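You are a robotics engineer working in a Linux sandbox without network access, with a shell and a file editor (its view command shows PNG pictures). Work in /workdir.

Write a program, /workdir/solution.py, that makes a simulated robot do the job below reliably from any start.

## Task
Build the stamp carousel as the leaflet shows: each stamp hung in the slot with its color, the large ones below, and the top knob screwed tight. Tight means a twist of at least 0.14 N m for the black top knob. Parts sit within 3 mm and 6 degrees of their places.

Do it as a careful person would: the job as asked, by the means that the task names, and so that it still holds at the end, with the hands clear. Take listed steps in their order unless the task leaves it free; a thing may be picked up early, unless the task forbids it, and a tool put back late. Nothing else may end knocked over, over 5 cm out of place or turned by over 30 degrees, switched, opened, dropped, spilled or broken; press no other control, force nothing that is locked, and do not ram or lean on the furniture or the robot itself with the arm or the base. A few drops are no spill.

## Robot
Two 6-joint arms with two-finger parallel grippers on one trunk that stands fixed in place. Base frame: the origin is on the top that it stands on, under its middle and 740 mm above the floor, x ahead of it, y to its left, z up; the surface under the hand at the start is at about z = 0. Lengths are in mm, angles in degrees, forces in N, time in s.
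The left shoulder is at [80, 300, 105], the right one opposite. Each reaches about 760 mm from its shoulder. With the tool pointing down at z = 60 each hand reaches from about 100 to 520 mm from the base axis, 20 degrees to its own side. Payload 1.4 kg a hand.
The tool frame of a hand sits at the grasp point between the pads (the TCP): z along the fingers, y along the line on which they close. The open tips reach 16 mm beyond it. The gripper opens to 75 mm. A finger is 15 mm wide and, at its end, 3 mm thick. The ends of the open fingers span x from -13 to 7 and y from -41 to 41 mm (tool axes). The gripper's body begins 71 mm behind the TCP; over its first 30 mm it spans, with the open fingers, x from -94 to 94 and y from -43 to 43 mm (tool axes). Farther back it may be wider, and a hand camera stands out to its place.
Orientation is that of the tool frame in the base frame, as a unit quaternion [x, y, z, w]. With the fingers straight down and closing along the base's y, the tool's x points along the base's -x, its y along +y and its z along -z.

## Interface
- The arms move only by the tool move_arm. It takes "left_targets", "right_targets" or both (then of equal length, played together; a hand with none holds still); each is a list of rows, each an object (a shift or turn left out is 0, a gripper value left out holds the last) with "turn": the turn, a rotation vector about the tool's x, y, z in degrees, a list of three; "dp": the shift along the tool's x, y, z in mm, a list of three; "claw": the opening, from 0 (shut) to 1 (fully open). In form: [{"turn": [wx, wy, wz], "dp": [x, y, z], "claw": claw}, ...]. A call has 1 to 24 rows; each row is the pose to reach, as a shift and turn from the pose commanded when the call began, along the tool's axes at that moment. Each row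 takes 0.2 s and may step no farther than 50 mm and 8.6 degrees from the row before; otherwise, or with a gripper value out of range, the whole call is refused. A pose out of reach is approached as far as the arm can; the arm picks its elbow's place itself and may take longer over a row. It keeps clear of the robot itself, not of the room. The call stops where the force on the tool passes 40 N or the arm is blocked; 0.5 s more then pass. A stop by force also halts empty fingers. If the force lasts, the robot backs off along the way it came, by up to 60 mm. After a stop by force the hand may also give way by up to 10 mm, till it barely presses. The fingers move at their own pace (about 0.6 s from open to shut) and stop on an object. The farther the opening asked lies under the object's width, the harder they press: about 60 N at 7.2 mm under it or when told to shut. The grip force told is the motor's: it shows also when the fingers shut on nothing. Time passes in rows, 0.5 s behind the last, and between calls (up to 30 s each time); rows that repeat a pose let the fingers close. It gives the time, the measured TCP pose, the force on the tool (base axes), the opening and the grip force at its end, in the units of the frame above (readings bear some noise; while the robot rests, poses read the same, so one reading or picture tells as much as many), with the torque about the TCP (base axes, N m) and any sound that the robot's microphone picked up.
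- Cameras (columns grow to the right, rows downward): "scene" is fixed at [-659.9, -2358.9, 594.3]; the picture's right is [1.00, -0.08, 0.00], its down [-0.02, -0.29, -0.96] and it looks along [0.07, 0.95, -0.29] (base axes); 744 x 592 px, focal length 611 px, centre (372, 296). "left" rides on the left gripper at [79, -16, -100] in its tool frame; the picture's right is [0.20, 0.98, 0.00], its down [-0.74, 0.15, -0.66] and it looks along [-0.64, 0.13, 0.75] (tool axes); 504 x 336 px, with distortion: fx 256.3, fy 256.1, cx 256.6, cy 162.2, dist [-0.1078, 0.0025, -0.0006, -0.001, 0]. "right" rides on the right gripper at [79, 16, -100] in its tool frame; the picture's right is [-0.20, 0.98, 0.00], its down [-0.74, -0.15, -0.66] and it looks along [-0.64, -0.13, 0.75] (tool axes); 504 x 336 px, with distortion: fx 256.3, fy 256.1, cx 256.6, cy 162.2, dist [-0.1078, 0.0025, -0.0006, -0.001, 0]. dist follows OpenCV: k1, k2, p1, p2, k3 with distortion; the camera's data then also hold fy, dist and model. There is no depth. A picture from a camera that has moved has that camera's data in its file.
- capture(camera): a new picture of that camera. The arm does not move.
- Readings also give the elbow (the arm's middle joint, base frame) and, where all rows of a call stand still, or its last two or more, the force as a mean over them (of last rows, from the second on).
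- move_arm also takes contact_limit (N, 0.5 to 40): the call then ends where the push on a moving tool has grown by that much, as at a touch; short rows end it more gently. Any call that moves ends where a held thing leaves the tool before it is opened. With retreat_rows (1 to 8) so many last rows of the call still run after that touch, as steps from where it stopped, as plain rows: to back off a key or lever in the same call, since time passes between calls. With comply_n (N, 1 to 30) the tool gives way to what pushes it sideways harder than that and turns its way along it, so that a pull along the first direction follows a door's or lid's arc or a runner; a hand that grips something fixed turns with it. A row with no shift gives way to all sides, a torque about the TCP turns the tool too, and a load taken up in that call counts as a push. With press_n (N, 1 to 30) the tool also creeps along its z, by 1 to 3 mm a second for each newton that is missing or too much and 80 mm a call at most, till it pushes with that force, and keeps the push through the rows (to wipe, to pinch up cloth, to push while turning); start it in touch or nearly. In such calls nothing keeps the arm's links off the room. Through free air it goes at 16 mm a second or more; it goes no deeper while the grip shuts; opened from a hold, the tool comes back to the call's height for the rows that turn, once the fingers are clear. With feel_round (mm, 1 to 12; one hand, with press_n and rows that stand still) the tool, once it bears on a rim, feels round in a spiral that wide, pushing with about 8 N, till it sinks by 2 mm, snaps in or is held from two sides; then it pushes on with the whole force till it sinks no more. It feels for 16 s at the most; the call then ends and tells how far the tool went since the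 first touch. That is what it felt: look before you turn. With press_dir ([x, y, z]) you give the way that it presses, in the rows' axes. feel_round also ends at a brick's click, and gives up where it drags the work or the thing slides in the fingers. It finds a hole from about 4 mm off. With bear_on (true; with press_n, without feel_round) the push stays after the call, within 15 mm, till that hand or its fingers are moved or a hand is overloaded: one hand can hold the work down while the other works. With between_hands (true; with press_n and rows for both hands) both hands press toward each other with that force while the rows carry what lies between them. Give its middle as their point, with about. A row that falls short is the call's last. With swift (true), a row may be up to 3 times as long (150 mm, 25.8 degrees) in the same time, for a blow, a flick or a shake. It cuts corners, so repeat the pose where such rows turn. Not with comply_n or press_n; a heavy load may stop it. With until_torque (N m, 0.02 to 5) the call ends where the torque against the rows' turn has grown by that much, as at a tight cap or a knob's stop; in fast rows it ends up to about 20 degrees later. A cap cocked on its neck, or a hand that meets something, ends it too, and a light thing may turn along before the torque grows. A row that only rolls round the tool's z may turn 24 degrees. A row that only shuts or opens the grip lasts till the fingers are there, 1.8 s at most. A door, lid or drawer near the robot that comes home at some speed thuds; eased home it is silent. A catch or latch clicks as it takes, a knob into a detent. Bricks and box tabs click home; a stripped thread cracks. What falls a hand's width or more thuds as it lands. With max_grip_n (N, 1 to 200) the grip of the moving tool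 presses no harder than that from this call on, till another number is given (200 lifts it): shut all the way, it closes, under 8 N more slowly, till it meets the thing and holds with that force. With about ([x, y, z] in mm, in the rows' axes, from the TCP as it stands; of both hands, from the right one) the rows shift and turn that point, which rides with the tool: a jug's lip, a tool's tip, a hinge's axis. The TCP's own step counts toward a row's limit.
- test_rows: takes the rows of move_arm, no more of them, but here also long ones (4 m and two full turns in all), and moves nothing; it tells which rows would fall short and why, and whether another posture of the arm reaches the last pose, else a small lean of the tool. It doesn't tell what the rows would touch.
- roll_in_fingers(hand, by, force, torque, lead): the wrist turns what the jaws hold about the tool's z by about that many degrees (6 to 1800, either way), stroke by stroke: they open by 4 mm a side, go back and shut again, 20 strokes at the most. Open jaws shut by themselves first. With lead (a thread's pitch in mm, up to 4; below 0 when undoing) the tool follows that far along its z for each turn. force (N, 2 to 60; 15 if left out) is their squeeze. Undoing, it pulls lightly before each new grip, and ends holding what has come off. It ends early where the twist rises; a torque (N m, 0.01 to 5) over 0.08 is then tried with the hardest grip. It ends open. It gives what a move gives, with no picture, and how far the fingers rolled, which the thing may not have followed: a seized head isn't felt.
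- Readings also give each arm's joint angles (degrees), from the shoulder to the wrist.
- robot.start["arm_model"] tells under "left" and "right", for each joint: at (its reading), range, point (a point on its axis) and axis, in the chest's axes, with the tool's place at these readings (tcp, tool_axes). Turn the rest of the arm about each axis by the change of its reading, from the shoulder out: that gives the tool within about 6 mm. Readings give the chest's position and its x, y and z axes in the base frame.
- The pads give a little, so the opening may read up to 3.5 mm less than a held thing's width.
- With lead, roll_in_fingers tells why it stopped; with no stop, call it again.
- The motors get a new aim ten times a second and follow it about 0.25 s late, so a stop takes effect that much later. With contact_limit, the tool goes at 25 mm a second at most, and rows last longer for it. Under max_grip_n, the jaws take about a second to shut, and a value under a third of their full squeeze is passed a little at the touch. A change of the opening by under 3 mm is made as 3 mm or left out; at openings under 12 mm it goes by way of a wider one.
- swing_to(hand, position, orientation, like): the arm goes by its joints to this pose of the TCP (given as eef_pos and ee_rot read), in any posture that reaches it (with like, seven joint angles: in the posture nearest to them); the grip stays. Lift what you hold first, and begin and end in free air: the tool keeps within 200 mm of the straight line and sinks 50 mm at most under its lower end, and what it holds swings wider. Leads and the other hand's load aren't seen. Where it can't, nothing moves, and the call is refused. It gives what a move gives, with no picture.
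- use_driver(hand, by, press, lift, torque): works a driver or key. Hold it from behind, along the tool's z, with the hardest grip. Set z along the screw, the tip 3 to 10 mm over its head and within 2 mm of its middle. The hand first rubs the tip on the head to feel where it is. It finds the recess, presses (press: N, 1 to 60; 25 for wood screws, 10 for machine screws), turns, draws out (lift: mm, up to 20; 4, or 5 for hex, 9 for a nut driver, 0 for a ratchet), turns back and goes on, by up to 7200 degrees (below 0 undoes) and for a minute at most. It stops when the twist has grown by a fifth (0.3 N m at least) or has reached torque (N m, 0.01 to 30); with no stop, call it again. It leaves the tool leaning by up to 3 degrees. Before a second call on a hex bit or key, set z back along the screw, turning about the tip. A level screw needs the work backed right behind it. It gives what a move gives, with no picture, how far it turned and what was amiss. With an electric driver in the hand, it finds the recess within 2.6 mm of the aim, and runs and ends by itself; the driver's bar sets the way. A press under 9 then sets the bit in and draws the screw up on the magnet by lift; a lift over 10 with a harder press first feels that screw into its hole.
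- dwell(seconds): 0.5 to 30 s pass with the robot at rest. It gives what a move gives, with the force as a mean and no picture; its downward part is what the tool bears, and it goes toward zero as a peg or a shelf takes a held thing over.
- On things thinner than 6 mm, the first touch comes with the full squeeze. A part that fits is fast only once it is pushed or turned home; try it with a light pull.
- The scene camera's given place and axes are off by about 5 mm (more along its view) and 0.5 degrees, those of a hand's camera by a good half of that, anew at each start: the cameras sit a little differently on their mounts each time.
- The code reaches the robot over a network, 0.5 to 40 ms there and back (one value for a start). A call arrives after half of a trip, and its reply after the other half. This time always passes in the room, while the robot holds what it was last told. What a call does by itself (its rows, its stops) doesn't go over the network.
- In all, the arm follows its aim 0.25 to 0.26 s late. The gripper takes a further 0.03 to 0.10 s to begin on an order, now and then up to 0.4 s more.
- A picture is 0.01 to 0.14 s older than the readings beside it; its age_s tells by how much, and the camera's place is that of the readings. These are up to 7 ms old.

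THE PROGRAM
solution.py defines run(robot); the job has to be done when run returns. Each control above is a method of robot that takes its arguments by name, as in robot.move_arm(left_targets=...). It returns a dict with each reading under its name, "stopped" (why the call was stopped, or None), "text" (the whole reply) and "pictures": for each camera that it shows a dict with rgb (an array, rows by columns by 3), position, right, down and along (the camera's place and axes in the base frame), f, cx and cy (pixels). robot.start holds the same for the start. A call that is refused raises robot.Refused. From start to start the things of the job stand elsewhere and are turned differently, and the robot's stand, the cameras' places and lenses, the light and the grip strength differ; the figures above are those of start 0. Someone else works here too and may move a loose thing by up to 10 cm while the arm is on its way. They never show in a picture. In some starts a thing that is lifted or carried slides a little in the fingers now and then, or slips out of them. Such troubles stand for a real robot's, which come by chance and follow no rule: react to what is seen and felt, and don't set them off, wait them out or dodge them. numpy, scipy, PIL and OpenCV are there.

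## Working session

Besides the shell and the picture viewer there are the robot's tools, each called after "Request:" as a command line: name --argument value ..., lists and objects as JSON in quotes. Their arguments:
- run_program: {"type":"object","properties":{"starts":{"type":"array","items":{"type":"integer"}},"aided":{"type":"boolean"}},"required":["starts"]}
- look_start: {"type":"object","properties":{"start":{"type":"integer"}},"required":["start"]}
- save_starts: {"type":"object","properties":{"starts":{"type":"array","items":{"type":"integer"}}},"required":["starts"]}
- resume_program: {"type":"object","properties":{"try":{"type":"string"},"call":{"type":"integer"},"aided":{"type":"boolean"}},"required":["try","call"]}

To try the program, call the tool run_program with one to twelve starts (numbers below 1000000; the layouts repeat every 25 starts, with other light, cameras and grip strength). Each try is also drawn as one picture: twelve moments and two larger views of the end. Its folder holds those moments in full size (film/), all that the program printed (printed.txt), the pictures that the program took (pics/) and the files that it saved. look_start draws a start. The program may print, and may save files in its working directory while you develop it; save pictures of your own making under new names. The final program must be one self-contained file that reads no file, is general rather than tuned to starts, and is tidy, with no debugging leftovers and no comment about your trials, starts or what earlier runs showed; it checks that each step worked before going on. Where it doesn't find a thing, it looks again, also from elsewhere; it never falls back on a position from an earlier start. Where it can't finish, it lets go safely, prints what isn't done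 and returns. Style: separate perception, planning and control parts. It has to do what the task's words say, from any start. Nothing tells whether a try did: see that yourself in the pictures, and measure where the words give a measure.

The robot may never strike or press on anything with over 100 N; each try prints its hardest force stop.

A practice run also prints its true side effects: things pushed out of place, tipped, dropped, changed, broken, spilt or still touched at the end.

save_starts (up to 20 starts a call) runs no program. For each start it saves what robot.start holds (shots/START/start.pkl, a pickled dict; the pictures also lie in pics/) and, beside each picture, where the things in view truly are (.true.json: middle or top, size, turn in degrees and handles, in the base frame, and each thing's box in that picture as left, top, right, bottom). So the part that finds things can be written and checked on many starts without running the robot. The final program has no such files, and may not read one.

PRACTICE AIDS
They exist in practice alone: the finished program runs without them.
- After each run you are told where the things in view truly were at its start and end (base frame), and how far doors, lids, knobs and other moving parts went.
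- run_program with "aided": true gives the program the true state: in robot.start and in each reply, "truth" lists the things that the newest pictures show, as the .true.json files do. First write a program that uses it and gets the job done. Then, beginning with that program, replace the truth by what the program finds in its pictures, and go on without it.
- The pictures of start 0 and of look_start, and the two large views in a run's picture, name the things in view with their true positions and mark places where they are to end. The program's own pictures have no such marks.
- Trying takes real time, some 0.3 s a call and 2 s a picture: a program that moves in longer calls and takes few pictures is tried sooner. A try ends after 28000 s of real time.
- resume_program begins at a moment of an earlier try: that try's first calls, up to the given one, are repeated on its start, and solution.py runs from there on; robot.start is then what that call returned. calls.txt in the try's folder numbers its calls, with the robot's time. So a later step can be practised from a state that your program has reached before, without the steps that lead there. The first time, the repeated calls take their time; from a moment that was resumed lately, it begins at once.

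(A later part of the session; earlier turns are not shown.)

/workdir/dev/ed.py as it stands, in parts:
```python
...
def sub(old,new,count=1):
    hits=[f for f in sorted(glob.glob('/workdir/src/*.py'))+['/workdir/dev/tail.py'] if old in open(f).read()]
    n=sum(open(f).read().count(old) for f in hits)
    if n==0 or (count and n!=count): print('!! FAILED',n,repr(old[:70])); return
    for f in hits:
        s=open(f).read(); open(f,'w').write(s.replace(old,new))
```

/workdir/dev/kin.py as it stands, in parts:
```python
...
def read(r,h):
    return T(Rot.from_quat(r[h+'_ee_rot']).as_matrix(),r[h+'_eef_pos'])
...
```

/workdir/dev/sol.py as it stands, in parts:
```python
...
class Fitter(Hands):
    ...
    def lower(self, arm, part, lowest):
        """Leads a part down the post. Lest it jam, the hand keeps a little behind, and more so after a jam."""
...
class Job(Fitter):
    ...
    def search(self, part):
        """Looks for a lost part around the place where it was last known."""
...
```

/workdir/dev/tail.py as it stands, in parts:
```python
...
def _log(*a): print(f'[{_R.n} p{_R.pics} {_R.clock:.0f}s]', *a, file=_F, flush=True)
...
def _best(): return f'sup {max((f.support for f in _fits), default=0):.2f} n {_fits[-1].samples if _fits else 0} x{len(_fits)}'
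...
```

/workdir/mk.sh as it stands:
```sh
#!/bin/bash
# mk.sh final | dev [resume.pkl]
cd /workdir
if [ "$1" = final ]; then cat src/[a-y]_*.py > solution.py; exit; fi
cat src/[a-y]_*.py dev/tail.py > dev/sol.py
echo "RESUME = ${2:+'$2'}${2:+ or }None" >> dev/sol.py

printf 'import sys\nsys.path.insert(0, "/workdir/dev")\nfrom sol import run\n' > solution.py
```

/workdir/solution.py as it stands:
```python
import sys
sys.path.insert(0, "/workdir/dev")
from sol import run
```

```bash
cd /workdir && cat src/m_job.py; cat dev/tail.py
```

```text
# ======================================================================================
# The job
# ======================================================================================

class Unfinished(Exception):
    """The job cannot go on."""


class Job(Fitter):
    LOOSE_KINDS = [kind for kind in SHAPES if kind not in WHEELS and kind != "foot"]

    def __init__(self, robot):
        super().__init__(robot)
        self.lenses = {hand: self.look(arm, robot.start) for hand, arm in self.arms.items()}

    @property
    def stretch(self):
        """The range of y in which the kit may lie."""
        return self.scene.pose[1, 3] + np.array([-450, 560]) if self.scene.one("foot") else (-700, 1100)

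    def raise_hands(self):
        for arm in self.arms.values():
            arm.synchronize()
            place = arm.pose[:3, 3]
            arm.slide(tool_pose([*place[:2], 265], heading(place - arm.model.base[:3, 3]), 33), speed=25, end="roughly")

    def look_round(self, views):
        """Adds pictures of the whole table from above, and finds the wheels and the foot on the way."""
        points = table_grid((20, 545), (-700, 1100), 26).reshape(-1, 3) + 20 * UP
        reach = {hand: np.linalg.norm(points - arm_base(hand)[:3, 3], axis=1) for hand in SIDES}
        needs = {hand: np.where(points[:, 1] * side > -60, 2.5, 1.0) * (reach[hand] > 70) * (reach[hand] < 740)
                 for hand, side in SIDES.items()}
        for hand in list(SIDES) * 3:
            arm, need, (low, high) = self.arms[hand], needs[hand], self.stretch
            need *= (points[:, 1] > low) & (points[:, 1] < high)
            wheels = [wheel.centre for wheel in self.scene.parts if wheel.kind in WHEELS and wheel.resting]
            if hand not in self.planner.hands:
                need += sum(4.0 * (np.linalg.norm(points - wheel, axis=1) < 90) for wheel in wheels)
            space, new = self.planner.space(hand, floor=POST_TOP + 7), []
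            chosen, needs[hand] = choose_lookouts(space, self.lenses[hand], points, need, 6)
            for joints in chosen:
                with suppress(Trouble):
                    if arm.opening > 2 * SHUT:
                        arm.grip(SHUT)
                    self.travel(arm, arm.model.tool(joints), "roughly")
                    new.append(self.look(arm))
            views += new
            self.scene.find_wheels(new)
            self.scene.discover(views, ["foot"], self.stretch, 0.66)

    def find_missing(self, views):
        """Finds the parts in these pictures, with a close look wherever one may be."""
        visited = []
        for attempt in range(9):
            leads = self.scene.discover(views, self.LOOSE_KINDS, self.stretch, 0.7)
            leads = [lead for lead in leads if all(np.linalg.norm(lead - old) > 45 for old in visited)]
            if not self.scene.missing() or not leads:
                break
            visited.append(leads[0])
            for side in range(2):
                with suppress(Trouble):
                    views.append(self.look_closely(leads[0] + 30 * UP))
                    self.scene.review(views[-1])
        self.scene.discover(views, self.LOOSE_KINDS, self.stretch, 0.58)

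    def survey(self, views):
        for attempt in range(2):
            self.look_round(views)
            if self.scene.one("foot"):
                self.find_missing(views)
            if not self.scene.missing():
                break
        if not all(self.scene.one(kind) for kind in ("foot", *WHEELS)):
            raise Unfinished("the foot and both wheels were not all found")
        self.scene.read_colors(views)

    def begin(self):
        views = list(self.lenses.values())
        self.scene.find_wheels(views)
        self.raise_hands()
        self.survey(views)

    def read_label(self, stamp):
        stamp.inspected += 1
        view = self.look_closely(stamp.pose[:3, 3] + 12 * UP, stamp.pose[:3, 1])
        self.confirm(view, stamp)

    def search(self, part):
        """Looks for a lost part around the place where it was last known."""
        centre, views = part.pose[:3, 3] * [1, 1, 0] + 20 * UP, []
        for shift in [np.zeros(3)] * 2 + list(circle(110, count=5)):
            with suppress(Trouble):
                views.append(self.look_closely(centre + shift))
                self.scene.review(views[-1])
                if self.scene.refind(views[-2:], part, 130 + np.linalg.norm(shift), 0.66):
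                    return
        self.look_round(views)
        if not self.scene.refind(views, part, 500, 0.66):
            part.abandoned = True
            raise Trouble(f"the {part} was not found")

    def advance(self, parts, plan):
        """Does the next thing that one of these parts needs; plan chooses among those on the table."""
        for held in filter(None, map(self.scene.held_by, self.arms.values())):
            step = plan([held]) if held in parts else Step(np.inf)
            return self.perform(step if step.cost < np.inf else self.planner.clear_away([held]))
        for part in parts:
            if part.lost:
                return self.search(part)
            if part.lying:
                parts, plan = [part], self.planner.clear_away
                break
            if not part.resting:
                return self.perform(self.planner.reseat(part)) if part.kind in STAMPS else self.inspect(part)
            if part.kind in STAMPS and part.label < 0.6 and part.inspected < 3:
                return self.read_label(part)
        step = plan(parts)
        if step.cost == np.inf:
            step = self.planner.make_way(parts[0])
            parts[0].abandoned = step.cost == np.inf
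        return self.perform(step)

    def perform(self, step):
        if step.cost == np.inf:
            raise Trouble("no hand can do the next step")
        {"take": self.take, "table": self.leave, "post": self.thread, "slot": self.hang, "turn": self.turn}[step.action](step)

    def persist(self, pending, act, patience):
        """Acts on the parts that pending lists until there are none, and tries again after trouble."""
        troubles = 0
        for attempt in range(5 * patience):
            parts = [part for part in pending() if not part.abandoned]
            if not parts or troubles > patience:
                return
            try:
                act(parts)
            except Trouble as trouble:
                print(f"Trying again: {trouble}.")
                troubles += 1
                self.planner.shun()
                for arm in self.arms.values():
                    self.notice_loss(arm)

    def make_room(self):
        """Moves what stands too near the post, before the large wheel comes over it."""
        def pending():
            return [part for part in self.scene.parts if not part.fitted and part.kind != "large wheel"
                    and (not part.resting or self.planner.in_the_way(part))]

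        self.persist(pending, lambda parts: self.advance(parts[:1], self.planner.clear_away), 8)

    def fit(self, kind, plan):
        def pending():
            return [part for part in self.scene.all_of(kind) if not part.fitted]

        self.persist(pending, lambda parts: self.advance(parts, plan), 6 + 2 * COUNTS[kind])
        if kind in self.scene.missing():
            self.survey([])
        for part in pending():
            part.abandoned = False
        self.persist(pending, lambda parts: self.advance(parts, plan), 8)
        if kind in SEATS and (pending() or kind in self.scene.missing()):
            raise Unfinished(f"the {kind} could not be fitted")

    def build(self):
        self.begin()
        for kind in SEATS:
            if kind == "large wheel":
                self.make_room()
            self.fit(kind, self.planner.thread)
            if kind in CARRIES:
                self.fit(CARRIES[kind], self.planner.hang)
        knob = self.scene.one("knob")
        self.persist(lambda: [knob] * (not knob.tight),
                     lambda parts: self.tighten(knob) if knob.fitted else self.advance(parts, self.planner.thread), 6)

    def finish(self):
        """Puts down what is still held, clears the hands, and tells what is not done."""
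        for arm in self.arms.values():
            self.persist(lambda: [part for part in [self.scene.held_by(arm)] if part],
                         lambda parts: self.leave(self.planner.clear_away(parts)), 3)
        for arm in self.arms.values():
            with suppress(Trouble):
                self.park(arm)
        undone = [f"{part} not fitted" for part in self.scene.parts if not part.fitted]
        undone += [f"{kind} not found" for kind in self.scene.missing()]
        undone += ["knob not tight"] * (not any(part.tight for part in self.scene.parts))
        print("Not done: " + ", ".join(undone) + "." if undone else "The carousel is built and its knob is tight.")


def run(robot):
    job = Job(robot)
    try:
        job.build()
    except (Unfinished, Trouble) as reason:
        print(f"Stopping: {reason}.")
    job.finish()


# ---- development tail ----
import pickle as _pk, time as _tm, os as _os, sys as _sys
np.set_printoptions(precision=1, suppress=True, linewidth=170)
class _Rec:
    def __init__(s, robot): s._r = robot; s.start = robot.start; s.Refused = robot.Refused; s.n = 0; s.pics = 0; s.clock = 0; s.truth = {}; s.pairs = {}
    def __getattr__(s, n):
        if n.startswith('__'): raise AttributeError(n)
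        def f(**k):
            r = getattr(s._r, n)(**k); s.n += 1; s.pics += n == 'capture'; s.clock = r.get('clock', s.clock)
            now = {t['name']: t for t in r.get('truth') or []}; s.truth.update(now)
            for name, t in now.items():
                w = now.get(name.split()[0] + ' stamp wheel')
                if w and name.endswith('stamp'): s.pairs[name] = (t, w)
            if r.get('stopped'): _log('   STOP', r['stopped'][:150])
            snd = {x: r[x] for x in r if 'sound' in x or 'heard' in x}
            if snd: _log('   SOUND', snd)
            return r
        return f
    def __getstate__(s): return {}
_R = None; _F = open('trace.txt', 'w')
def _log(*a): print(f'[{_R.n} p{_R.pics} {_R.clock:.0f}s]', *a, file=_F, flush=True)
def _wrap(cls, name, pre=None, post=None):
    f = getattr(cls, name)
    def g(s, *a, **k):
        if pre: pre(s, *a, **k)
        r = f(s, *a, **k)
        if post: post(r, s, *a, **k)
        return r
    setattr(cls, name, g)
def _tilt(g): return np.arctan2(-g[2, 0], -g[2, 2]) / RAD
def _state(job):
    lenses, job.lenses = job.lenses, {h: copy.copy(v) for h, v in job.lenses.items()}
    for v in job.lenses.values(): v.rgb = v.light = None
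    _os.makedirs('st', exist_ok=True); _pk.dump(job, open(f'st/{_R.n}.pkl', 'wb')); job.lenses = lenses
_wrap(Job, 'advance', lambda s, *a: _state(s)); _wrap(Job, 'tighten', lambda s, *a: _state(s))
_wrap(Job, 'perform', lambda s, st: _log(st.action.upper(), st.hand, st.part, f'cost {st.cost:.1f}', '' if st.grasp is None else f'tilt {_tilt(st.grasp):.0f} way {st.way} ang {st.angle}', '' if st.pose is None else st.pose[:3, 3]))
_wrap(Job, 'look_round', None, lambda r, s, v: _log('round', len(v), s.planner.hands, [(str(p), p.pose[:2, 3]) for p in s.scene.parts]))
_wrap(Planner, 'side_look', None, lambda r, s, p: _log('  side look', r[0], f'tilt {_tilt(r[1]):.0f} aside {wrap(heading(-r[1][:3, 2]) - s.slot_heading(p)):.0f}'))
_wrap(Job, 'look_closely', lambda s, p, f=None: _log('  close look', p))
_wrap(Job, 'survey', None, lambda r, s, v: _log('SURVEY', *[f'{p}{p.pose[:2, 3].round()}{yaw_of(p.pose):.0f}/{p.label:.1f}' for p in s.scene.parts], s.scene.missing()))
for _n in ('read_label', 'search', 'inspect'): _wrap(Job, _n, lambda s, p, _n=_n: _log(_n.upper(), p))
_wrap(Job, 'close_on', None, lambda r, s, a, p, pose: _log('  width', a.opening))
_wrap(Job, 'look_at_slot', None, lambda r, s, a, p, *o: _log('  slot', r))
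_wrap(Job, 'is_caught', lambda s, a, p: _log('  tapped in', p.pose[:3, 3] - s.scene.pose[:3, 3]), lambda r, s, a, p: _log('  caught', r, p.pose[:3, 3] - s.scene.pose[:3, 3]))
_wrap(Job, 'takes_thread', None, lambda r, s, a, p: _log('  thread holds', r, p.pose[:3, 3] - s.scene.pose[:3, 3]))
_wrap(Job, 'lower', None, lambda r, s, a, p, l: _log('  lowered', p.pose[:3, 3] - s.scene.pose[:3, 3], l))
_wrap(Job, 'screw', None, lambda r, s, a, k, *x: _log('  screw', r, k.pose[:3, 3] - s.scene.pose[:3, 3], a.torque))
_wrap(Job, 'twist_harder', None, lambda r, s, a, k, idle: _log('  twist', r, idle))
_wrap(Job, 'release', lambda s, a, o: _log('  release at', s.scene.held_by(a).pose[:3, 3] - s.scene.pose[:3, 3]))
_wrap(Planner, 'shun', lambda s: _sys.exc_info()[1] and _log('  TROUBLE', _sys.exc_info()[1]))
_fits = []
_fs = fit_shape
def fit_shape(*a, **k):
    r = _fs(*a, **k); _fits.append(r); del _fits[:-20]; return r
def _best(): return f'sup {max((f.support for f in _fits), default=0):.2f} n {_fits[-1].samples if _fits else 0} x{len(_fits)}'
def _held(s, v, p, *a): _fits.clear(); s._o = p.place.offset
_wrap(Scene, 'measure_held', _held, lambda r, s, v, p, *a: _log('  held', r, _best(), to_twist(inverse(s._o) @ p.place.offset), f'label {p.label:.1f}', _err(p)))
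_wrap(Scene, 'measure', lambda *a: _fits.clear(), lambda r, s, v, p: _log('  seen', _best(), r is not None and to_twist(inverse(p.pose) @ r), f'label {p.label:.1f}'))
_wrap(Scene, 'measure_wheel', _held, lambda r, s, v, p: _log('  wheel', r, _best(), p.place.offset[:3, 3], f'yaw {yaw_of(p.pose):.1f} lean {lean_of(p.pose):.1f}'))
_wrap(Scene, 'measure_hung', lambda *a: _fits.clear(), lambda r, s, v, p: _log('  hung', r, _best(), s.miss_of(p), _hungerr(s, p)))
_wrap(Scene, 'measure_threaded', lambda *a: _fits.clear(), lambda r, s, v, p: _log('  threaded', r, _best(), p.place.offset[:3, 3]))
_wrap(Scene, 'refind', lambda s, v, p, *a: setattr(s, '_p', p.pose), lambda r, s, v, p, *a: _log('  refind', p, a, r, (p.pose - s._p)[:2, 3], f'{wrap(yaw_of(p.pose) - yaw_of(s._p)):.0f} label {p.label:.1f} lean {lean_of(p.pose):.0f}', (_true(p) or {}).get('tilt')))
_wrap(Scene, 'discover', None, lambda r, s, v, kinds, st, least: len(kinds) > 1 and _log('  discover', len(v), least, s.missing(), [x[:2].round() for x in r[:3]]))
def _true(p):
    n = {'large wheel': 'large stamp wheel', 'small wheel': 'small stamp wheel'}.get(p.kind, str(p))
    return _R.truth.get(n) or next((t for k, t in _R.truth.items() if all(w in k for w in str(p).split())), None)
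def _slid(r, a, *poses, speed=10, end='rest'):
    if VERBOSE:
        job = _JOB[0]; p = job.scene.held_by(a)
        _log('     slide', end, 'miss', (a.pose - poses[-1])[:3, 3], 'part', p and (p.pose - job.scene.pose)[:3, 3], 'strain', a.strain)
_wrap(Arm, 'slide', None, _slid)
_JOB = []
_wrap(Job, "build", lambda s: _JOB.append(s))
def _halt(s, *a):
    if UNTIL and _R.n > UNTIL: raise SystemExit
_wrap(Job, 'advance', _halt)
VERBOSE = _os.path.exists('/workdir/dev/VERBOSE'); UNTIL = int(open('/workdir/dev/UNTIL').read()) if _os.path.exists('/workdir/dev/UNTIL') else 0
def _err(p):
    t = _true(p)
    return f"yawerr {wrap(yaw_of(p.pose) - t['yaw']):.0f} lean {lean_of(p.pose):.0f}/{t['tilt']}" if t and p.kind in STAMPS else ''
def _hungerr(s, p):
    t, w = _true(p), _true(s.wheel_for(p))
    if not (t and w): return ''
    d = np.subtract(t['centre'], w['centre']); n = WHEELS[s.wheel_for(p).kind]
    return f"TRUE yaw {wrap(t['yaw'] - 90 - w['yaw'], 360 / n[1]):.0f} out {np.hypot(*d[:2]) - n[0] + SEAT_INSET:.1f}"
_REC = []
_DROPS = open('/workdir/dev/DROP').read().split(',') if _os.path.exists('/workdir/dev/DROP') else []
def _drop(r, s, st):
    k = next((d for d in _DROPS if d.strip() in str(st.part)), None)
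    if k and lean_of(st.pose) < 45:
        _DROPS.remove(k); a = s.arms[st.hand]; rng = np.random.default_rng(_R.n)
        try: a.slide(a.pose @ frame(rot(0, rng.uniform(-20, 20)) @ rot(1, rng.choice([-15, 20]))))
        except Trouble: pass
        _log('DROP', st.part); s.release(a, 50); raise Trouble('dropped')
_wrap(Job, 'take', None, _drop)
def _verdict(job):
    T = dict(_R.truth); T.update({t['name']: t for t in _R.capture(camera='scene').get('truth') or []}); out = []
    if not T: return
    base = T['large stamp wheel']['centre']
    for n, z in (('long wooden sleeve', 50.5), ('large stamp wheel', 98), ('short wooden sleeve', 135.5), ('small stamp wheel', 173), ('brass collar', 192), ('black top knob', 211.5)):
        if n not in T: out.append('?' + n); continue
        d = np.subtract(T[n]['centre'], [*base[:2], z])
        if np.linalg.norm(d) > 2.5: out.append(f'!{n} {d}')
    for p in job.scene.parts:
        if p.kind in STAMPS:
            if str(p) not in _R.pairs: out.append('?' + str(p)); continue
            t, tw = _R.pairs[str(p)]; n = WHEELS[job.scene.wheel_for(p).kind]
            d = np.subtract(t['centre'], tw['centre']); a = heading(d) - tw['yaw']; a -= wrap(a, 360 / n[1])
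            y = wrap(t['yaw'] - 90 - tw['yaw'] - a); o = np.hypot(*d[:2]) - n[0] + SEAT_INSET
            out.append(('!' + str(p) + ' ' if abs(y) > 6 or abs(o) > 3 else '') + f"{y:.0f}/{o:.1f}/{p.color[:2]}{a % 360 * n[1] / 360:.0f}")
    print('VERDICT', ' '.join(out))
_wrap(Job, 'finish', None, lambda r, s: _verdict(s))
def _look(r, s, arm, reply=None): r.index = _R.pics if reply is None else 0; r.opening = arm.opening; r.truth = dict(_R.truth); _pk.dump((r.index, arm.hand, r.joints, r.sense, r.opening, r.truth), open('views.pkl', 'ab'))
_wrap(Hands, 'look', None, _look)
def _record(name):
    def pre(s, v, p, *a):
        kept, s.map.sightings = s.map.sightings, []
        shapes = [q.shape for q in s.parts]
        for q in s.parts: q.shape = None
        with open('rec.pkl', 'ab') as f: _pk.dump((name, v.index, v.model.hand, v.joints, v.sense, v.opening, s, s.parts.index(p), bool(a and a[0]), v.truth), f)
        s.map.sightings = kept
        for q, sh in zip(s.parts, shapes): q.shape = sh
    _wrap(Scene, name, pre)
for _n in ('measure_held', 'measure_wheel', 'measure_hung', 'measure', 'measure_threaded'): _record(_n)
_run = run
def run(robot):
    global _R
    _R = _Rec(robot); t0 = _tm.time()
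    try:
        if RESUME:
            job = _pk.load(open(RESUME, 'rb')); job.robot = _R; _R.n = int(_os.path.basename(RESUME)[:-4])
            for a in job.arms.values(): a.robot = _R
            for p in job.scene.parts: p.__dict__.setdefault('taken', [])
            job.__dict__.setdefault('active', None); job.planner.__dict__.setdefault('wanted', None); _JOB.append(job)
            Job.begin = lambda s: None
            if not job.scene.one('large wheel').resting: Job.make_room = lambda s: None
            try: job.build()
            except (Unfinished, Trouble) as reason: print(f"Stopping: {reason}.")
            job.finish()
        else: _run(_R)
    except SystemExit: pass
    except Exception:
        import traceback; open('crash.txt', 'w').write(traceback.format_exc()); print('CRASH', *traceback.format_exc().splitlines()[-4:])
    finally: print(f'calls {_R.n} pics {_R.pics} clock {_R.clock:.0f} real {_tm.time() - t0:.0f} cpu {_tm.process_time():.0f}')
if _os.path.exists('/workdir/dev/EXP'): exec(open('/workdir/dev/EXP').read())
```

```bash
cd /workdir && cp -r src /tmp/src_047 && ls runs | tail -9 && ls runs/047_start257 && grep -n "" runs/047_start257/trace.txt | sed -n '/DROP small green/,$p' | cut -c1-190 | head -90
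```

```text
046_start247
047_start250
047_start251
047_start252
047_start255
047_start256
047_start257
047_start259
047_start260
calls.txt
crash.txt
film
film.png
pics
printed.txt
rec.pkl
solution.py
st
trace.txt
views.pkl
462:[834 p194 1576s] DROP small green stamp
463:[834 p194 1576s]   release at [-126.1 -109.3   77.5]
464:[835 p194 1576s]   TROUBLE dropped
465:[835 p194 1576s] SEARCH small green stamp
466:[835 p194 1576s]   close look [196.9 334.4  20. ]
467:[838 p195 1583s]   refind small green stamp (np.float64(130.0), 0.66) False [0. 0.] 0 label 26.2 lean 0 88
468:[838 p195 1583s]   close look [196.9 334.4  20. ]
469:[842 p196 1593s]   refind small green stamp (np.float64(130.0), 0.66) False [0. 0.] 0 label 26.2 lean 0 88
470:[842 p196 1593s]   close look [306.9 334.4  20. ]
471:[845 p197 1599s]   refind small green stamp (np.float64(240.0), 0.66) False [0. 0.] 0 label 26.2 lean 0 88
472:[845 p197 1599s]   close look [230.9 439.1  20. ]
473:[848 p198 1605s]   refind small green stamp (np.float64(240.0), 0.66) False [0. 0.] 0 label 26.2 lean 0 88
474:[848 p198 1605s]   close look [107.9 399.1  20. ]
475:[851 p199 1614s]   refind small green stamp (np.float64(240.0), 0.66) False [0. 0.] 0 label 26.2 lean 0 88
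476:[851 p199 1614s]   close look [107.9 269.8  20. ]
477:[856 p200 1627s]   refind small green stamp (np.float64(240.0), 0.66) True [-37.6  39.7] 90 label 7.1 lean 88 88
478:[856 p200 1627s] TAKE left small green stamp cost 14.2 tilt -104 way 0 ang 0.0 [159.3 374.1   8.3]
479:[863 p201 1646s]   seen sup 0.67 n 111 x1 [ 0.5  0.1  0.3  0.  -0.7  0. ] label 13.4
480:[867 p201 1656s]   TROUBLE the fingers did not get round the small green stamp
481:[867 p201 1656s] TAKE left small green stamp cost 15.3 tilt -104 way 0 ang 0.0 [159.1 374.    8.3]
482:[871 p202 1662s]   seen sup 0.68 n 111 x1 [ 1.4 -0.5  0.8  0.  -1.4  0. ] label 19.7
483:[875 p202 1672s]   TROUBLE the fingers did not get round the small green stamp
484:[875 p202 1672s] TAKE left small green stamp cost 18.0 tilt -104 way 0 ang 0.0 [159.  374.3   8.3]
485:[879 p203 1678s]   seen sup 0.73 n 111 x1 [ 0.3 -0.2  0.8  0.   0.  -0. ] label 26.0
486:[883 p203 1688s]   TROUBLE the fingers did not get round the small green stamp
487:[883 p203 1688s] TAKE left small green stamp cost 20.7 tilt -104 way 0 ang 0.0 [159.  374.6   8.3]
488:[887 p204 1694s]   seen sup 0.70 n 111 x1 [ 0.2  0.2  0.1 -0.   0.1 -0. ] label 32.3
489:[891 p204 1704s]   TROUBLE the fingers did not get round the small green stamp
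490:[891 p204 1704s] TAKE left small green stamp cost 23.4 tilt -104 way 0 ang 0.0 [158.9 374.8   8.3]
491:[895 p205 1711s]   seen sup 0.66 n 110 x1 [ 0.5 -0.6 -1.6  0.  -1.   0. ] label 38.6
492:[899 p205 1721s]   TROUBLE the fingers did not get round the small green stamp
493:[899 p205 1721s] TAKE left small green stamp cost 26.1 tilt -104 way 0 ang 0.0 [158.9 374.9   8.3]
494:[903 p206 1727s]   seen sup 0.74 n 108 x1 [ 0.2  0.  -2.2  0.  -1.4  0. ] label 44.9
495:[905 p206 1730s]    STOP stopped in row 12 (left hand): the arm was blocked (forearm on something outside); the commanded pose is now the measured one
496:[907 p206 1733s]   TROUBLE stopped in row 12 (left hand): the arm was blocked (forearm on something outside); the commanded pose is now the measured one
497:[907 p206 1733s] TAKE left small green stamp cost 28.8 tilt -104 way 0 ang 0.0 [159.  375.    8.3]
498:[911 p207 1740s]   seen sup 0.71 n 108 x1 [ 0.7 -0.1 -2.4  0.  -2.1  0.1] label 51.2
499:[915 p207 1745s]   TROUBLE row 9 (row 9: the arm would meet the robot's body; short by 8.0 mm and 0.0 degrees)
500:[915 p207 1745s] TAKE left small green stamp cost 31.5 tilt -104 way 0 ang 0.0 [159.1 375.    8.3]
501:[919 p208 1752s]   seen sup 0.68 n 108 x1 [ 0.6  0.4 -2.5  0.  -1.4  0. ] label 57.5
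502:[923 p208 1762s]   TROUBLE the fingers did not get round the small green stamp
503:[923 p208 1762s] TAKE left small green stamp cost 34.1 tilt -104 way 0 ang 0.0 [159.2 374.9   8.3]
504:[927 p209 1768s]   seen sup 0.68 n 109 x1 [ 0.9  0.1 -1.9  0.  -1.9  0. ] label 63.8
505:[931 p209 1777s]   TROUBLE the fingers did not get round the small green stamp
506:[931 p209 1777s] TAKE left small green stamp cost 36.8 tilt -104 way 0 ang 0.0 [159.4 374.9   8.3]
507:[935 p210 1783s]   seen sup 0.72 n 108 x1 [ 0.2  0.2 -2.2  0.  -1.1  0. ] label 70.1
508:[939 p210 1792s]   TROUBLE the fingers did not get round the small green stamp
509:[939 p210 1792s] TAKE left small green stamp cost 39.5 tilt -104 way 0 ang 0.0 [159.5 374.9   8.3]
510:[943 p211 1798s]   seen sup 0.72 n 109 x1 [ 1.2  0.3 -1.7  0.  -1.3  0. ] label 76.4
511:[947 p211 1808s]   TROUBLE the fingers did not get round the small green stamp
512:[947 p211 1808s] TAKE left small green stamp cost 42.2 tilt -104 way 0 ang 0.0 [159.7 374.9   8.3]
513:[951 p212 1813s]   seen sup 0.47 n 110 x1 False label 76.4
514:[951 p212 1813s]   refind small green stamp (125, 0.66) False [0. 0.] 0 label 76.4 lean 88 88
515:[951 p212 1813s]   TROUBLE the small green stamp is not where it was
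516:[951 p212 1813s] SEARCH small green stamp
517:[951 p212 1813s]   close look [159.9 374.9  20. ]
518:[954 p213 1819s]   refind small green stamp (np.float64(130.0), 0.66) False [0. 0.] 0 label 76.4 lean 88 88
519:[954 p213 1819s]   close look [159.9 374.9  20. ]
520:[957 p214 1824s]   refind small green stamp (np.float64(130.0), 0.66) False [0. 0.] 0 label 76.4 lean 88 88
521:[957 p214 1824s]   close look [269.9 374.9  20. ]
522:[960 p215 1829s]   refind small green stamp (np.float64(240.0), 0.66) True [ 1.8 -1.2] -1 label 12.6 lean 88 88
523:[960 p215 1829s] TAKE left small green stamp cost 43.4 tilt -104 way 0 ang 0.0 [162.1 373.6   8.3]
524:[964 p216 1841s]   seen sup 0.70 n 110 x1 [ 1.1  0.5  1.1  0.  -1.2  0. ] label 18.9
525:[968 p216 1850s]   TROUBLE the fingers did not get round the small green stamp
526:[968 p216 1850s] TAKE left small green stamp cost 46.1 tilt -104 way 0 ang 0.0 [162.2 373.6   8.3]
527:[972 p217 1856s]   seen sup 0.67 n 111 x1 [ 0.1  0.2  0.4  0.  -0.7  0. ] label 25.2
528:[976 p217 1865s]   TROUBLE the fingers did not get round the small green stamp
529:[976 p217 1865s] TAKE left small green stamp cost 48.8 tilt -104 way 0 ang 0.0 [162.  373.9   8.3]
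530:[980 p218 1871s]   seen sup 0.67 n 111 x1 [ 0.7  0.1  0.8  0.  -1.3  0. ] label 31.5
531:[984 p218 1880s]   TROUBLE the fingers did not get round the small green stamp
532:[984 p218 1880s] TAKE left small green stamp cost 51.5 tilt -104 way 0 ang 0.0 [161.9 374.    8.3]
533:[988 p219 1886s]   seen sup 0.74 n 111 x1 [-0.2 -0.4  0.8  0.  -0.3  0. ] label 37.8
534:[992 p219 1896s]   TROUBLE the fingers did not get round the small green stamp
535:[992 p219 1896s] TAKE left small green stamp cost 54.2 tilt -104 way 0 ang 0.0 [161.8 374.2   8.3]
536:[996 p220 1902s]   seen sup 0.72 n 111 x1 [ 0.   0.4  0.2  0.   0.4 -0. ] label 44.1
537:[1000 p220 1911s]   TROUBLE the fingers did not get round the small green stamp
538:[1000 p220 1911s] TAKE left small green stamp cost 56.9 tilt -104 way 0 ang 0.0 [161.7 374.2   8.3]
539:[1004 p221 1917s]   seen sup 0.72 n 110 x1 [ 1.5 -0.2  0.8  0.  -0.7  0. ] label 50.4
540:[1008 p221 1926s]   TROUBLE the fingers did not get round the small green stamp
541:[1008 p221 1926s] TAKE left small green stamp cost 59.6 tilt -104 way 0 ang 0.0 [161.6 374.3   8.3]
542:[1012 p222 1932s]   seen sup 0.75 n 111 x1 [ 0.6  0.2  0.4  0.   0.3 -0. ] label 56.7
543:[1016 p222 1942s]   TROUBLE the fingers did not get round the small green stamp
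544:[1016 p222 1942s] TAKE left small green stamp cost 62.3 tilt -104 way 0 ang 0.0 [161.6 374.4   8.3]
545:[1020 p223 1948s]   seen sup 0.68 n 110 x1 [ 0.9  0.4  0.1  0.  -0.5  0. ] label 63.0
546:[1024 p223 1957s]   TROUBLE the fingers did not get round the small green stamp
547:[1024 p223 1957s] TAKE left small green stamp cost 65.0 tilt -104 way 0 ang 0.0 [161.5 374.5   8.3]
548:[1028 p224 1963s]   seen sup 0.68 n 110 x1 [ 0.3  0.3 -0.1  0.  -0.   0. ] label 69.3
549:[1030 p224 1966s]    STOP stopped in row 14 (left hand): the arm was blocked (forearm on something outside); the commanded pose is now the measured one
550:[1032 p224 1969s]   TROUBLE stopped in row 14 (left hand): the arm was blocked (forearm on something outside); the commanded pose is now the measured one
551:[1032 p224 1969s] TAKE left small green stamp cost 67.7 tilt -104 way 0 ang 0.0 [161.5 374.6   8.3]
```

```bash
cd /workdir && cat > dev/drops.py <<'E'
import sys,glob,re
for d in sorted(glob.glob('/workdir/runs/'+sys.argv[1])):
    L=open(d+'/trace.txt').read().splitlines()
    print('==',d[-12:])
    for i,l in enumerate(L):
        m=re.search(r'DROP (.*)',l)
        if not m: continue
        name=m.group(1); ev=[]
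        for l2 in L[i+3:]:
            t=l2.split('] ',1)[1].strip()
            if t.startswith('refind '+name):
                ev.append('F'+t.split('lean ')[1].replace(' ','/') if ' True ' in t else 'f')
            elif t.startswith(('TAKE','TABLE','POST','SLOT')) and name in t:
                w=t.split(); ev.append(w[0].lower()+w[1][0].upper()+re.search(r'cost (\S+)',t).group(1)+(re.sub(r'\.\d*','',t[t.rindex('['):]).replace('  ',' ') if '[' in t and w[0]!='POST' else ''))
            elif t.startswith('TROUBLE') and name in t: ev.append('!'+t.split(' ',1)[1].replace('the '+name,'')[:22].strip())
        out=[]
        for e in ev:
            if out and out[-1][0]==e: out[-1][1]+=1
            else: out.append([e,1])
        print(' *',l.split(']')[0][1:],name,':',' '.join(e+(f'x{n}' if n>1 else '') for e,n in out)[:int(sys.argv[2]) if len(sys.argv)>2 else 330])
E
python3 dev/drops.py '047*' 260
```

```text
== 047_start250
 * 140 p42 299s short sleeve : F0/0 takeR4.6[ 457 -115  0 ] tableR4.5[185 -32  0 ] fx8 F90/90 fx4 takeL8.1[211 -58 11 ] f !is not where it was F90/90 takeR9.3[184 -44 11 ] postR0.9
 * 172 p49 361s large red stamp : f F0/0 takeR4.5[250 -88  0 ] tableR4.5[ 335 -317  0 ] takeR0.5[ 338 -316  0 ] slotR0.1
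 * 195 p55 411s small green stamp : F88/88 takeR10.8[ 173 -151  8] tableR10.7[210  88  8] takeL6.5[210 87  8] tableL6.1[170  58  0 ] takeR2.2[165 55  0 ] slotR1.6
 * 316 p81 642s large teal stamp : fx8 !was not found fx8 !was not found
 * 782 p201 1662s small black stamp : F0/0 takeR2.1[ 223 -480  0 ] slotR1.4
 * 988 p248 2046s knob : F90/None takeR11.8[ 310 -385  15 ] tableR10.2[136  8  8] takeL6.0[136  8  8] tableL5.8[245  88  0 ] takeR0.6[246 89  0 ] postR0.2
== 047_start251
 * 169 p47 368s small green stamp : f F94/96 fx2
 * 308 p77 632s large teal stamp : fx2 F88/89 takeR9.2[ 311 -134  10] tableR9.9[200 -52  0 ] takeR0.5[200 -50  0 ] slotR0.9
 * 434 p106 876s large red stamp : F88/89 takeL10.5[147 520  10] tableL10.5[278 433  10] takeL5.7[277 433  10] tableL5.1[230 -97  0 ] takeR1.0[231 -98  0 ] slotR0.5
 * 569 p136 1147s short sleeve : F90/90 takeL13.5[510 156 11 ] !the fingers did not ge takeL14.1[510 156 11 ] f !is not where it was f F90/90 takeL9.9[517 112 11 ] !the fingers did not ge takeL10.1[517 112 11 ] !the fingers did not ge takeL10.9[517 112 11 ] !the fingers did not ge takeL11.6[5
 * 817 p185 1679s small black stamp : fx5 F88/88
 * 855 p193 1777s knob : fx8 !was not found fx7 !was not found
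== 047_start252
 * 189 p50 386s large teal stamp : fx5 F88/89 takeR13.0[ 147 -121  10] tableR10.8[264 128 10] takeR6.2[263 126 10] tableR4.9[335  38  0 ] takeR0.3[336 40  0 ] slotR1.9
 * 342 p86 692s large red stamp : F0/0 takeR1.0[200 118  0 ] tableR4.7[275  83  0 ] takeR0.1[275 83  0 ] tableR4.5[335  38  0 ] takeR0.4[334 37  0 ] tableR4.5[275  83  0 ] takeR0.9[275 82  0 ] tableR4.6[140 -96  0 ] takeR0.4[139 -96  0 ] tableR4.6[140 -96  0 ] takeR1.3[138 -96  0 ] tableR4.5[3
 * 732 p173 1332s short sleeve : F90/84 takeR9.9[ 388 -449  11 ] f !is not where it was f F90/90 takeR14.1[ 438 -561  11 ] F90/90 !is not where it was takeR14.1[ 429 -610  11 ] f !is not where it was F90/90 takeR14.1[ 267 -643  11 ] !the fingers did not ge takeR14.3[ 267 -643  11 ] f !is not 
== 047_start255
 * 222 p60 442s large teal stamp : fx8 !was not found fx4 F88/89 takeL12.6[ 31 174 10] tableL10.4[314 334 10] takeL5.7[312 333 10] tableL4.6[305 520  0 ] takeL0.1[306 520  0 ] slotL0.1
 * 340 p96 710s large red stamp : F0/0 takeR0.9[171 34  0 ] slotR0.7
 * 604 p152 1239s short sleeve : f F90/90
 * 643 p160 1312s small black stamp : 
 * 654 p162 1333s small green stamp : 
== 047_start256
 * 260 p69 517s large red stamp : f F100/101 takeL13.7[384 120 20] tableL13.2[279 168 20] takeL8.3[280 169 20] tableL5.7[ 140 -132  0 ] takeR1.1[ 140 -134  0 ] slotR0.5
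 * 484 p117 952s large teal stamp : F88/89 takeL10.9[144 432 10] tableL10.6[322 314 10] takeL5.8[322 314 10] tableL4.9[305 512  0 ] takeL0.3[307 514  0 ] slotL0.1
 * 559 p133 1104s short sleeve : f F90/90 takeL7.9[477 107 11 ] postL1.4
 * 675 p156 1324s small black stamp : F88/88 takeR11.1[ 275 -193  8] tableR10.7[ 145 -139  8] takeR6.0[ 144 -138  8] tableR5.7[155  17  0 ] takeL1.2[155 19  0 ] slotL0.6
 * 905 p202 1787s small green stamp : F0/0 takeR5.1[ 165 -326  0 ] takeR6.2[ 165 -327  0 ] takeR6.8[ 165 -328  0 ] tableR4.6[ 320 -222  0 ] takeR0.5[ 318 -222  0 ] slotR0.6 slotR2.1 slotR3.6 slotR5.1 tableR4.7[185 107  0 ] takeR0.8[184 108  0 ] slotR0.6
 * 1043 p231 2027s knob : F68/None takeR7.0[ 410 -291  8] f !is not where it was F68/None takeR7.1[ 410 -299  8] f !is not where it was F68/None takeR7.8[ 407 -283  8] f !is not where it was fx4 F90/None takeR13.7[ 411 -296  15 ] f !is not where it was fx2 F90/None takeR10.7[ 410 -288 
== 047_start257
 * 124 p34 252s large teal stamp : fx5 F88/89
 * 209 p54 406s knob : f F90/0 takeL9.6[522 510 15 ] tableL10.2[202 594  8] takeL5.7[202 593  8] tableL5.5[260 208  0 ]
 * 300 p74 580s large red stamp : F0/0 takeL4.5[350 671  0 ] tableL4.5[410 119  0] takeL0.5[413 117  0 ] slotL0.4
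 * 574 p135 1102s short sleeve : F0/0 takeL0.0[418 685  0 ] postL0.0
 * 642 p149 1223s small black stamp : F88/88 takeL11.2[154 225  8] tableL11.2[432 133  8] takeL6.3[431 133  8] tableL4.7[380 223  0 ] takeL0.2[382 222  0 ] slotL0.3
 * 834 p194 1576s small green stamp : fx5 F88/88 takeL14.2[159 374  8] !the fingers did not ge takeL15.3[159 374  8] !the fingers did not ge takeL18.0[159 374  8] !the fingers did not ge takeL20.7[159 374  8] !the fingers did not ge takeL23.4[158 374  8] !the fingers did not ge takeL26.1[158 374  
== 047_start259
 * 138 p41 292s short sleeve : F90/90
 * 230 p59 471s large red stamp : fx8 !was not found fx8 !was not found
 * 318 p88 688s large teal stamp : fx7 F88/89 takeL12.4[254 225 10] !the fingers did not ge takeL13.9[254 225 10] !the fingers did not ge takeL16.7[254 225 10] !the fingers did not ge takeL19.4[254 225 10] !the fingers did not ge takeL22.1[254 225 10] !the fingers did not ge takeL24.7[254 225 1
== 047_start260
 * 248 p64 499s large red stamp : F88/89 takeL10.3[341 581  10] tableL10.3[200 -78 10] takeR6.1[201 -79  10] tableR5.8[ 380 -194  0] takeR1.6[ 385 -191  0 ] slotR0.6
 * 305 p75 620s large teal stamp : fx2 F88/89 f
 * 325 p80 659s short sleeve : F90/90
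```

```bash
cd /workdir && mv dev/DROP dev/DROP.off && ./mk.sh final && python3 -c "import ast;ast.parse(open('solution.py').read())" && wc solution.py && python3 - <<'E'
import re
p='/workdir/dev/tail.py'
s=open(p).read()
s=s.replace("_log('  threaded', r, _best(), p.place.offset[:3, 3])","_log('  threaded', r, _best(), (p.pose - s.pose)[:3, 3])")
open(p,'w').write(s)
E
nproc; free -g | head -2; df -h /workdir | tail -1
```

```text
  2650  15905 135046 solution.py
2
               total        used        free      shared  buff/cache   available
Mem:               3           0           3           0           0           3
/dev/vda        252G  6.7G   75G   9% /
```

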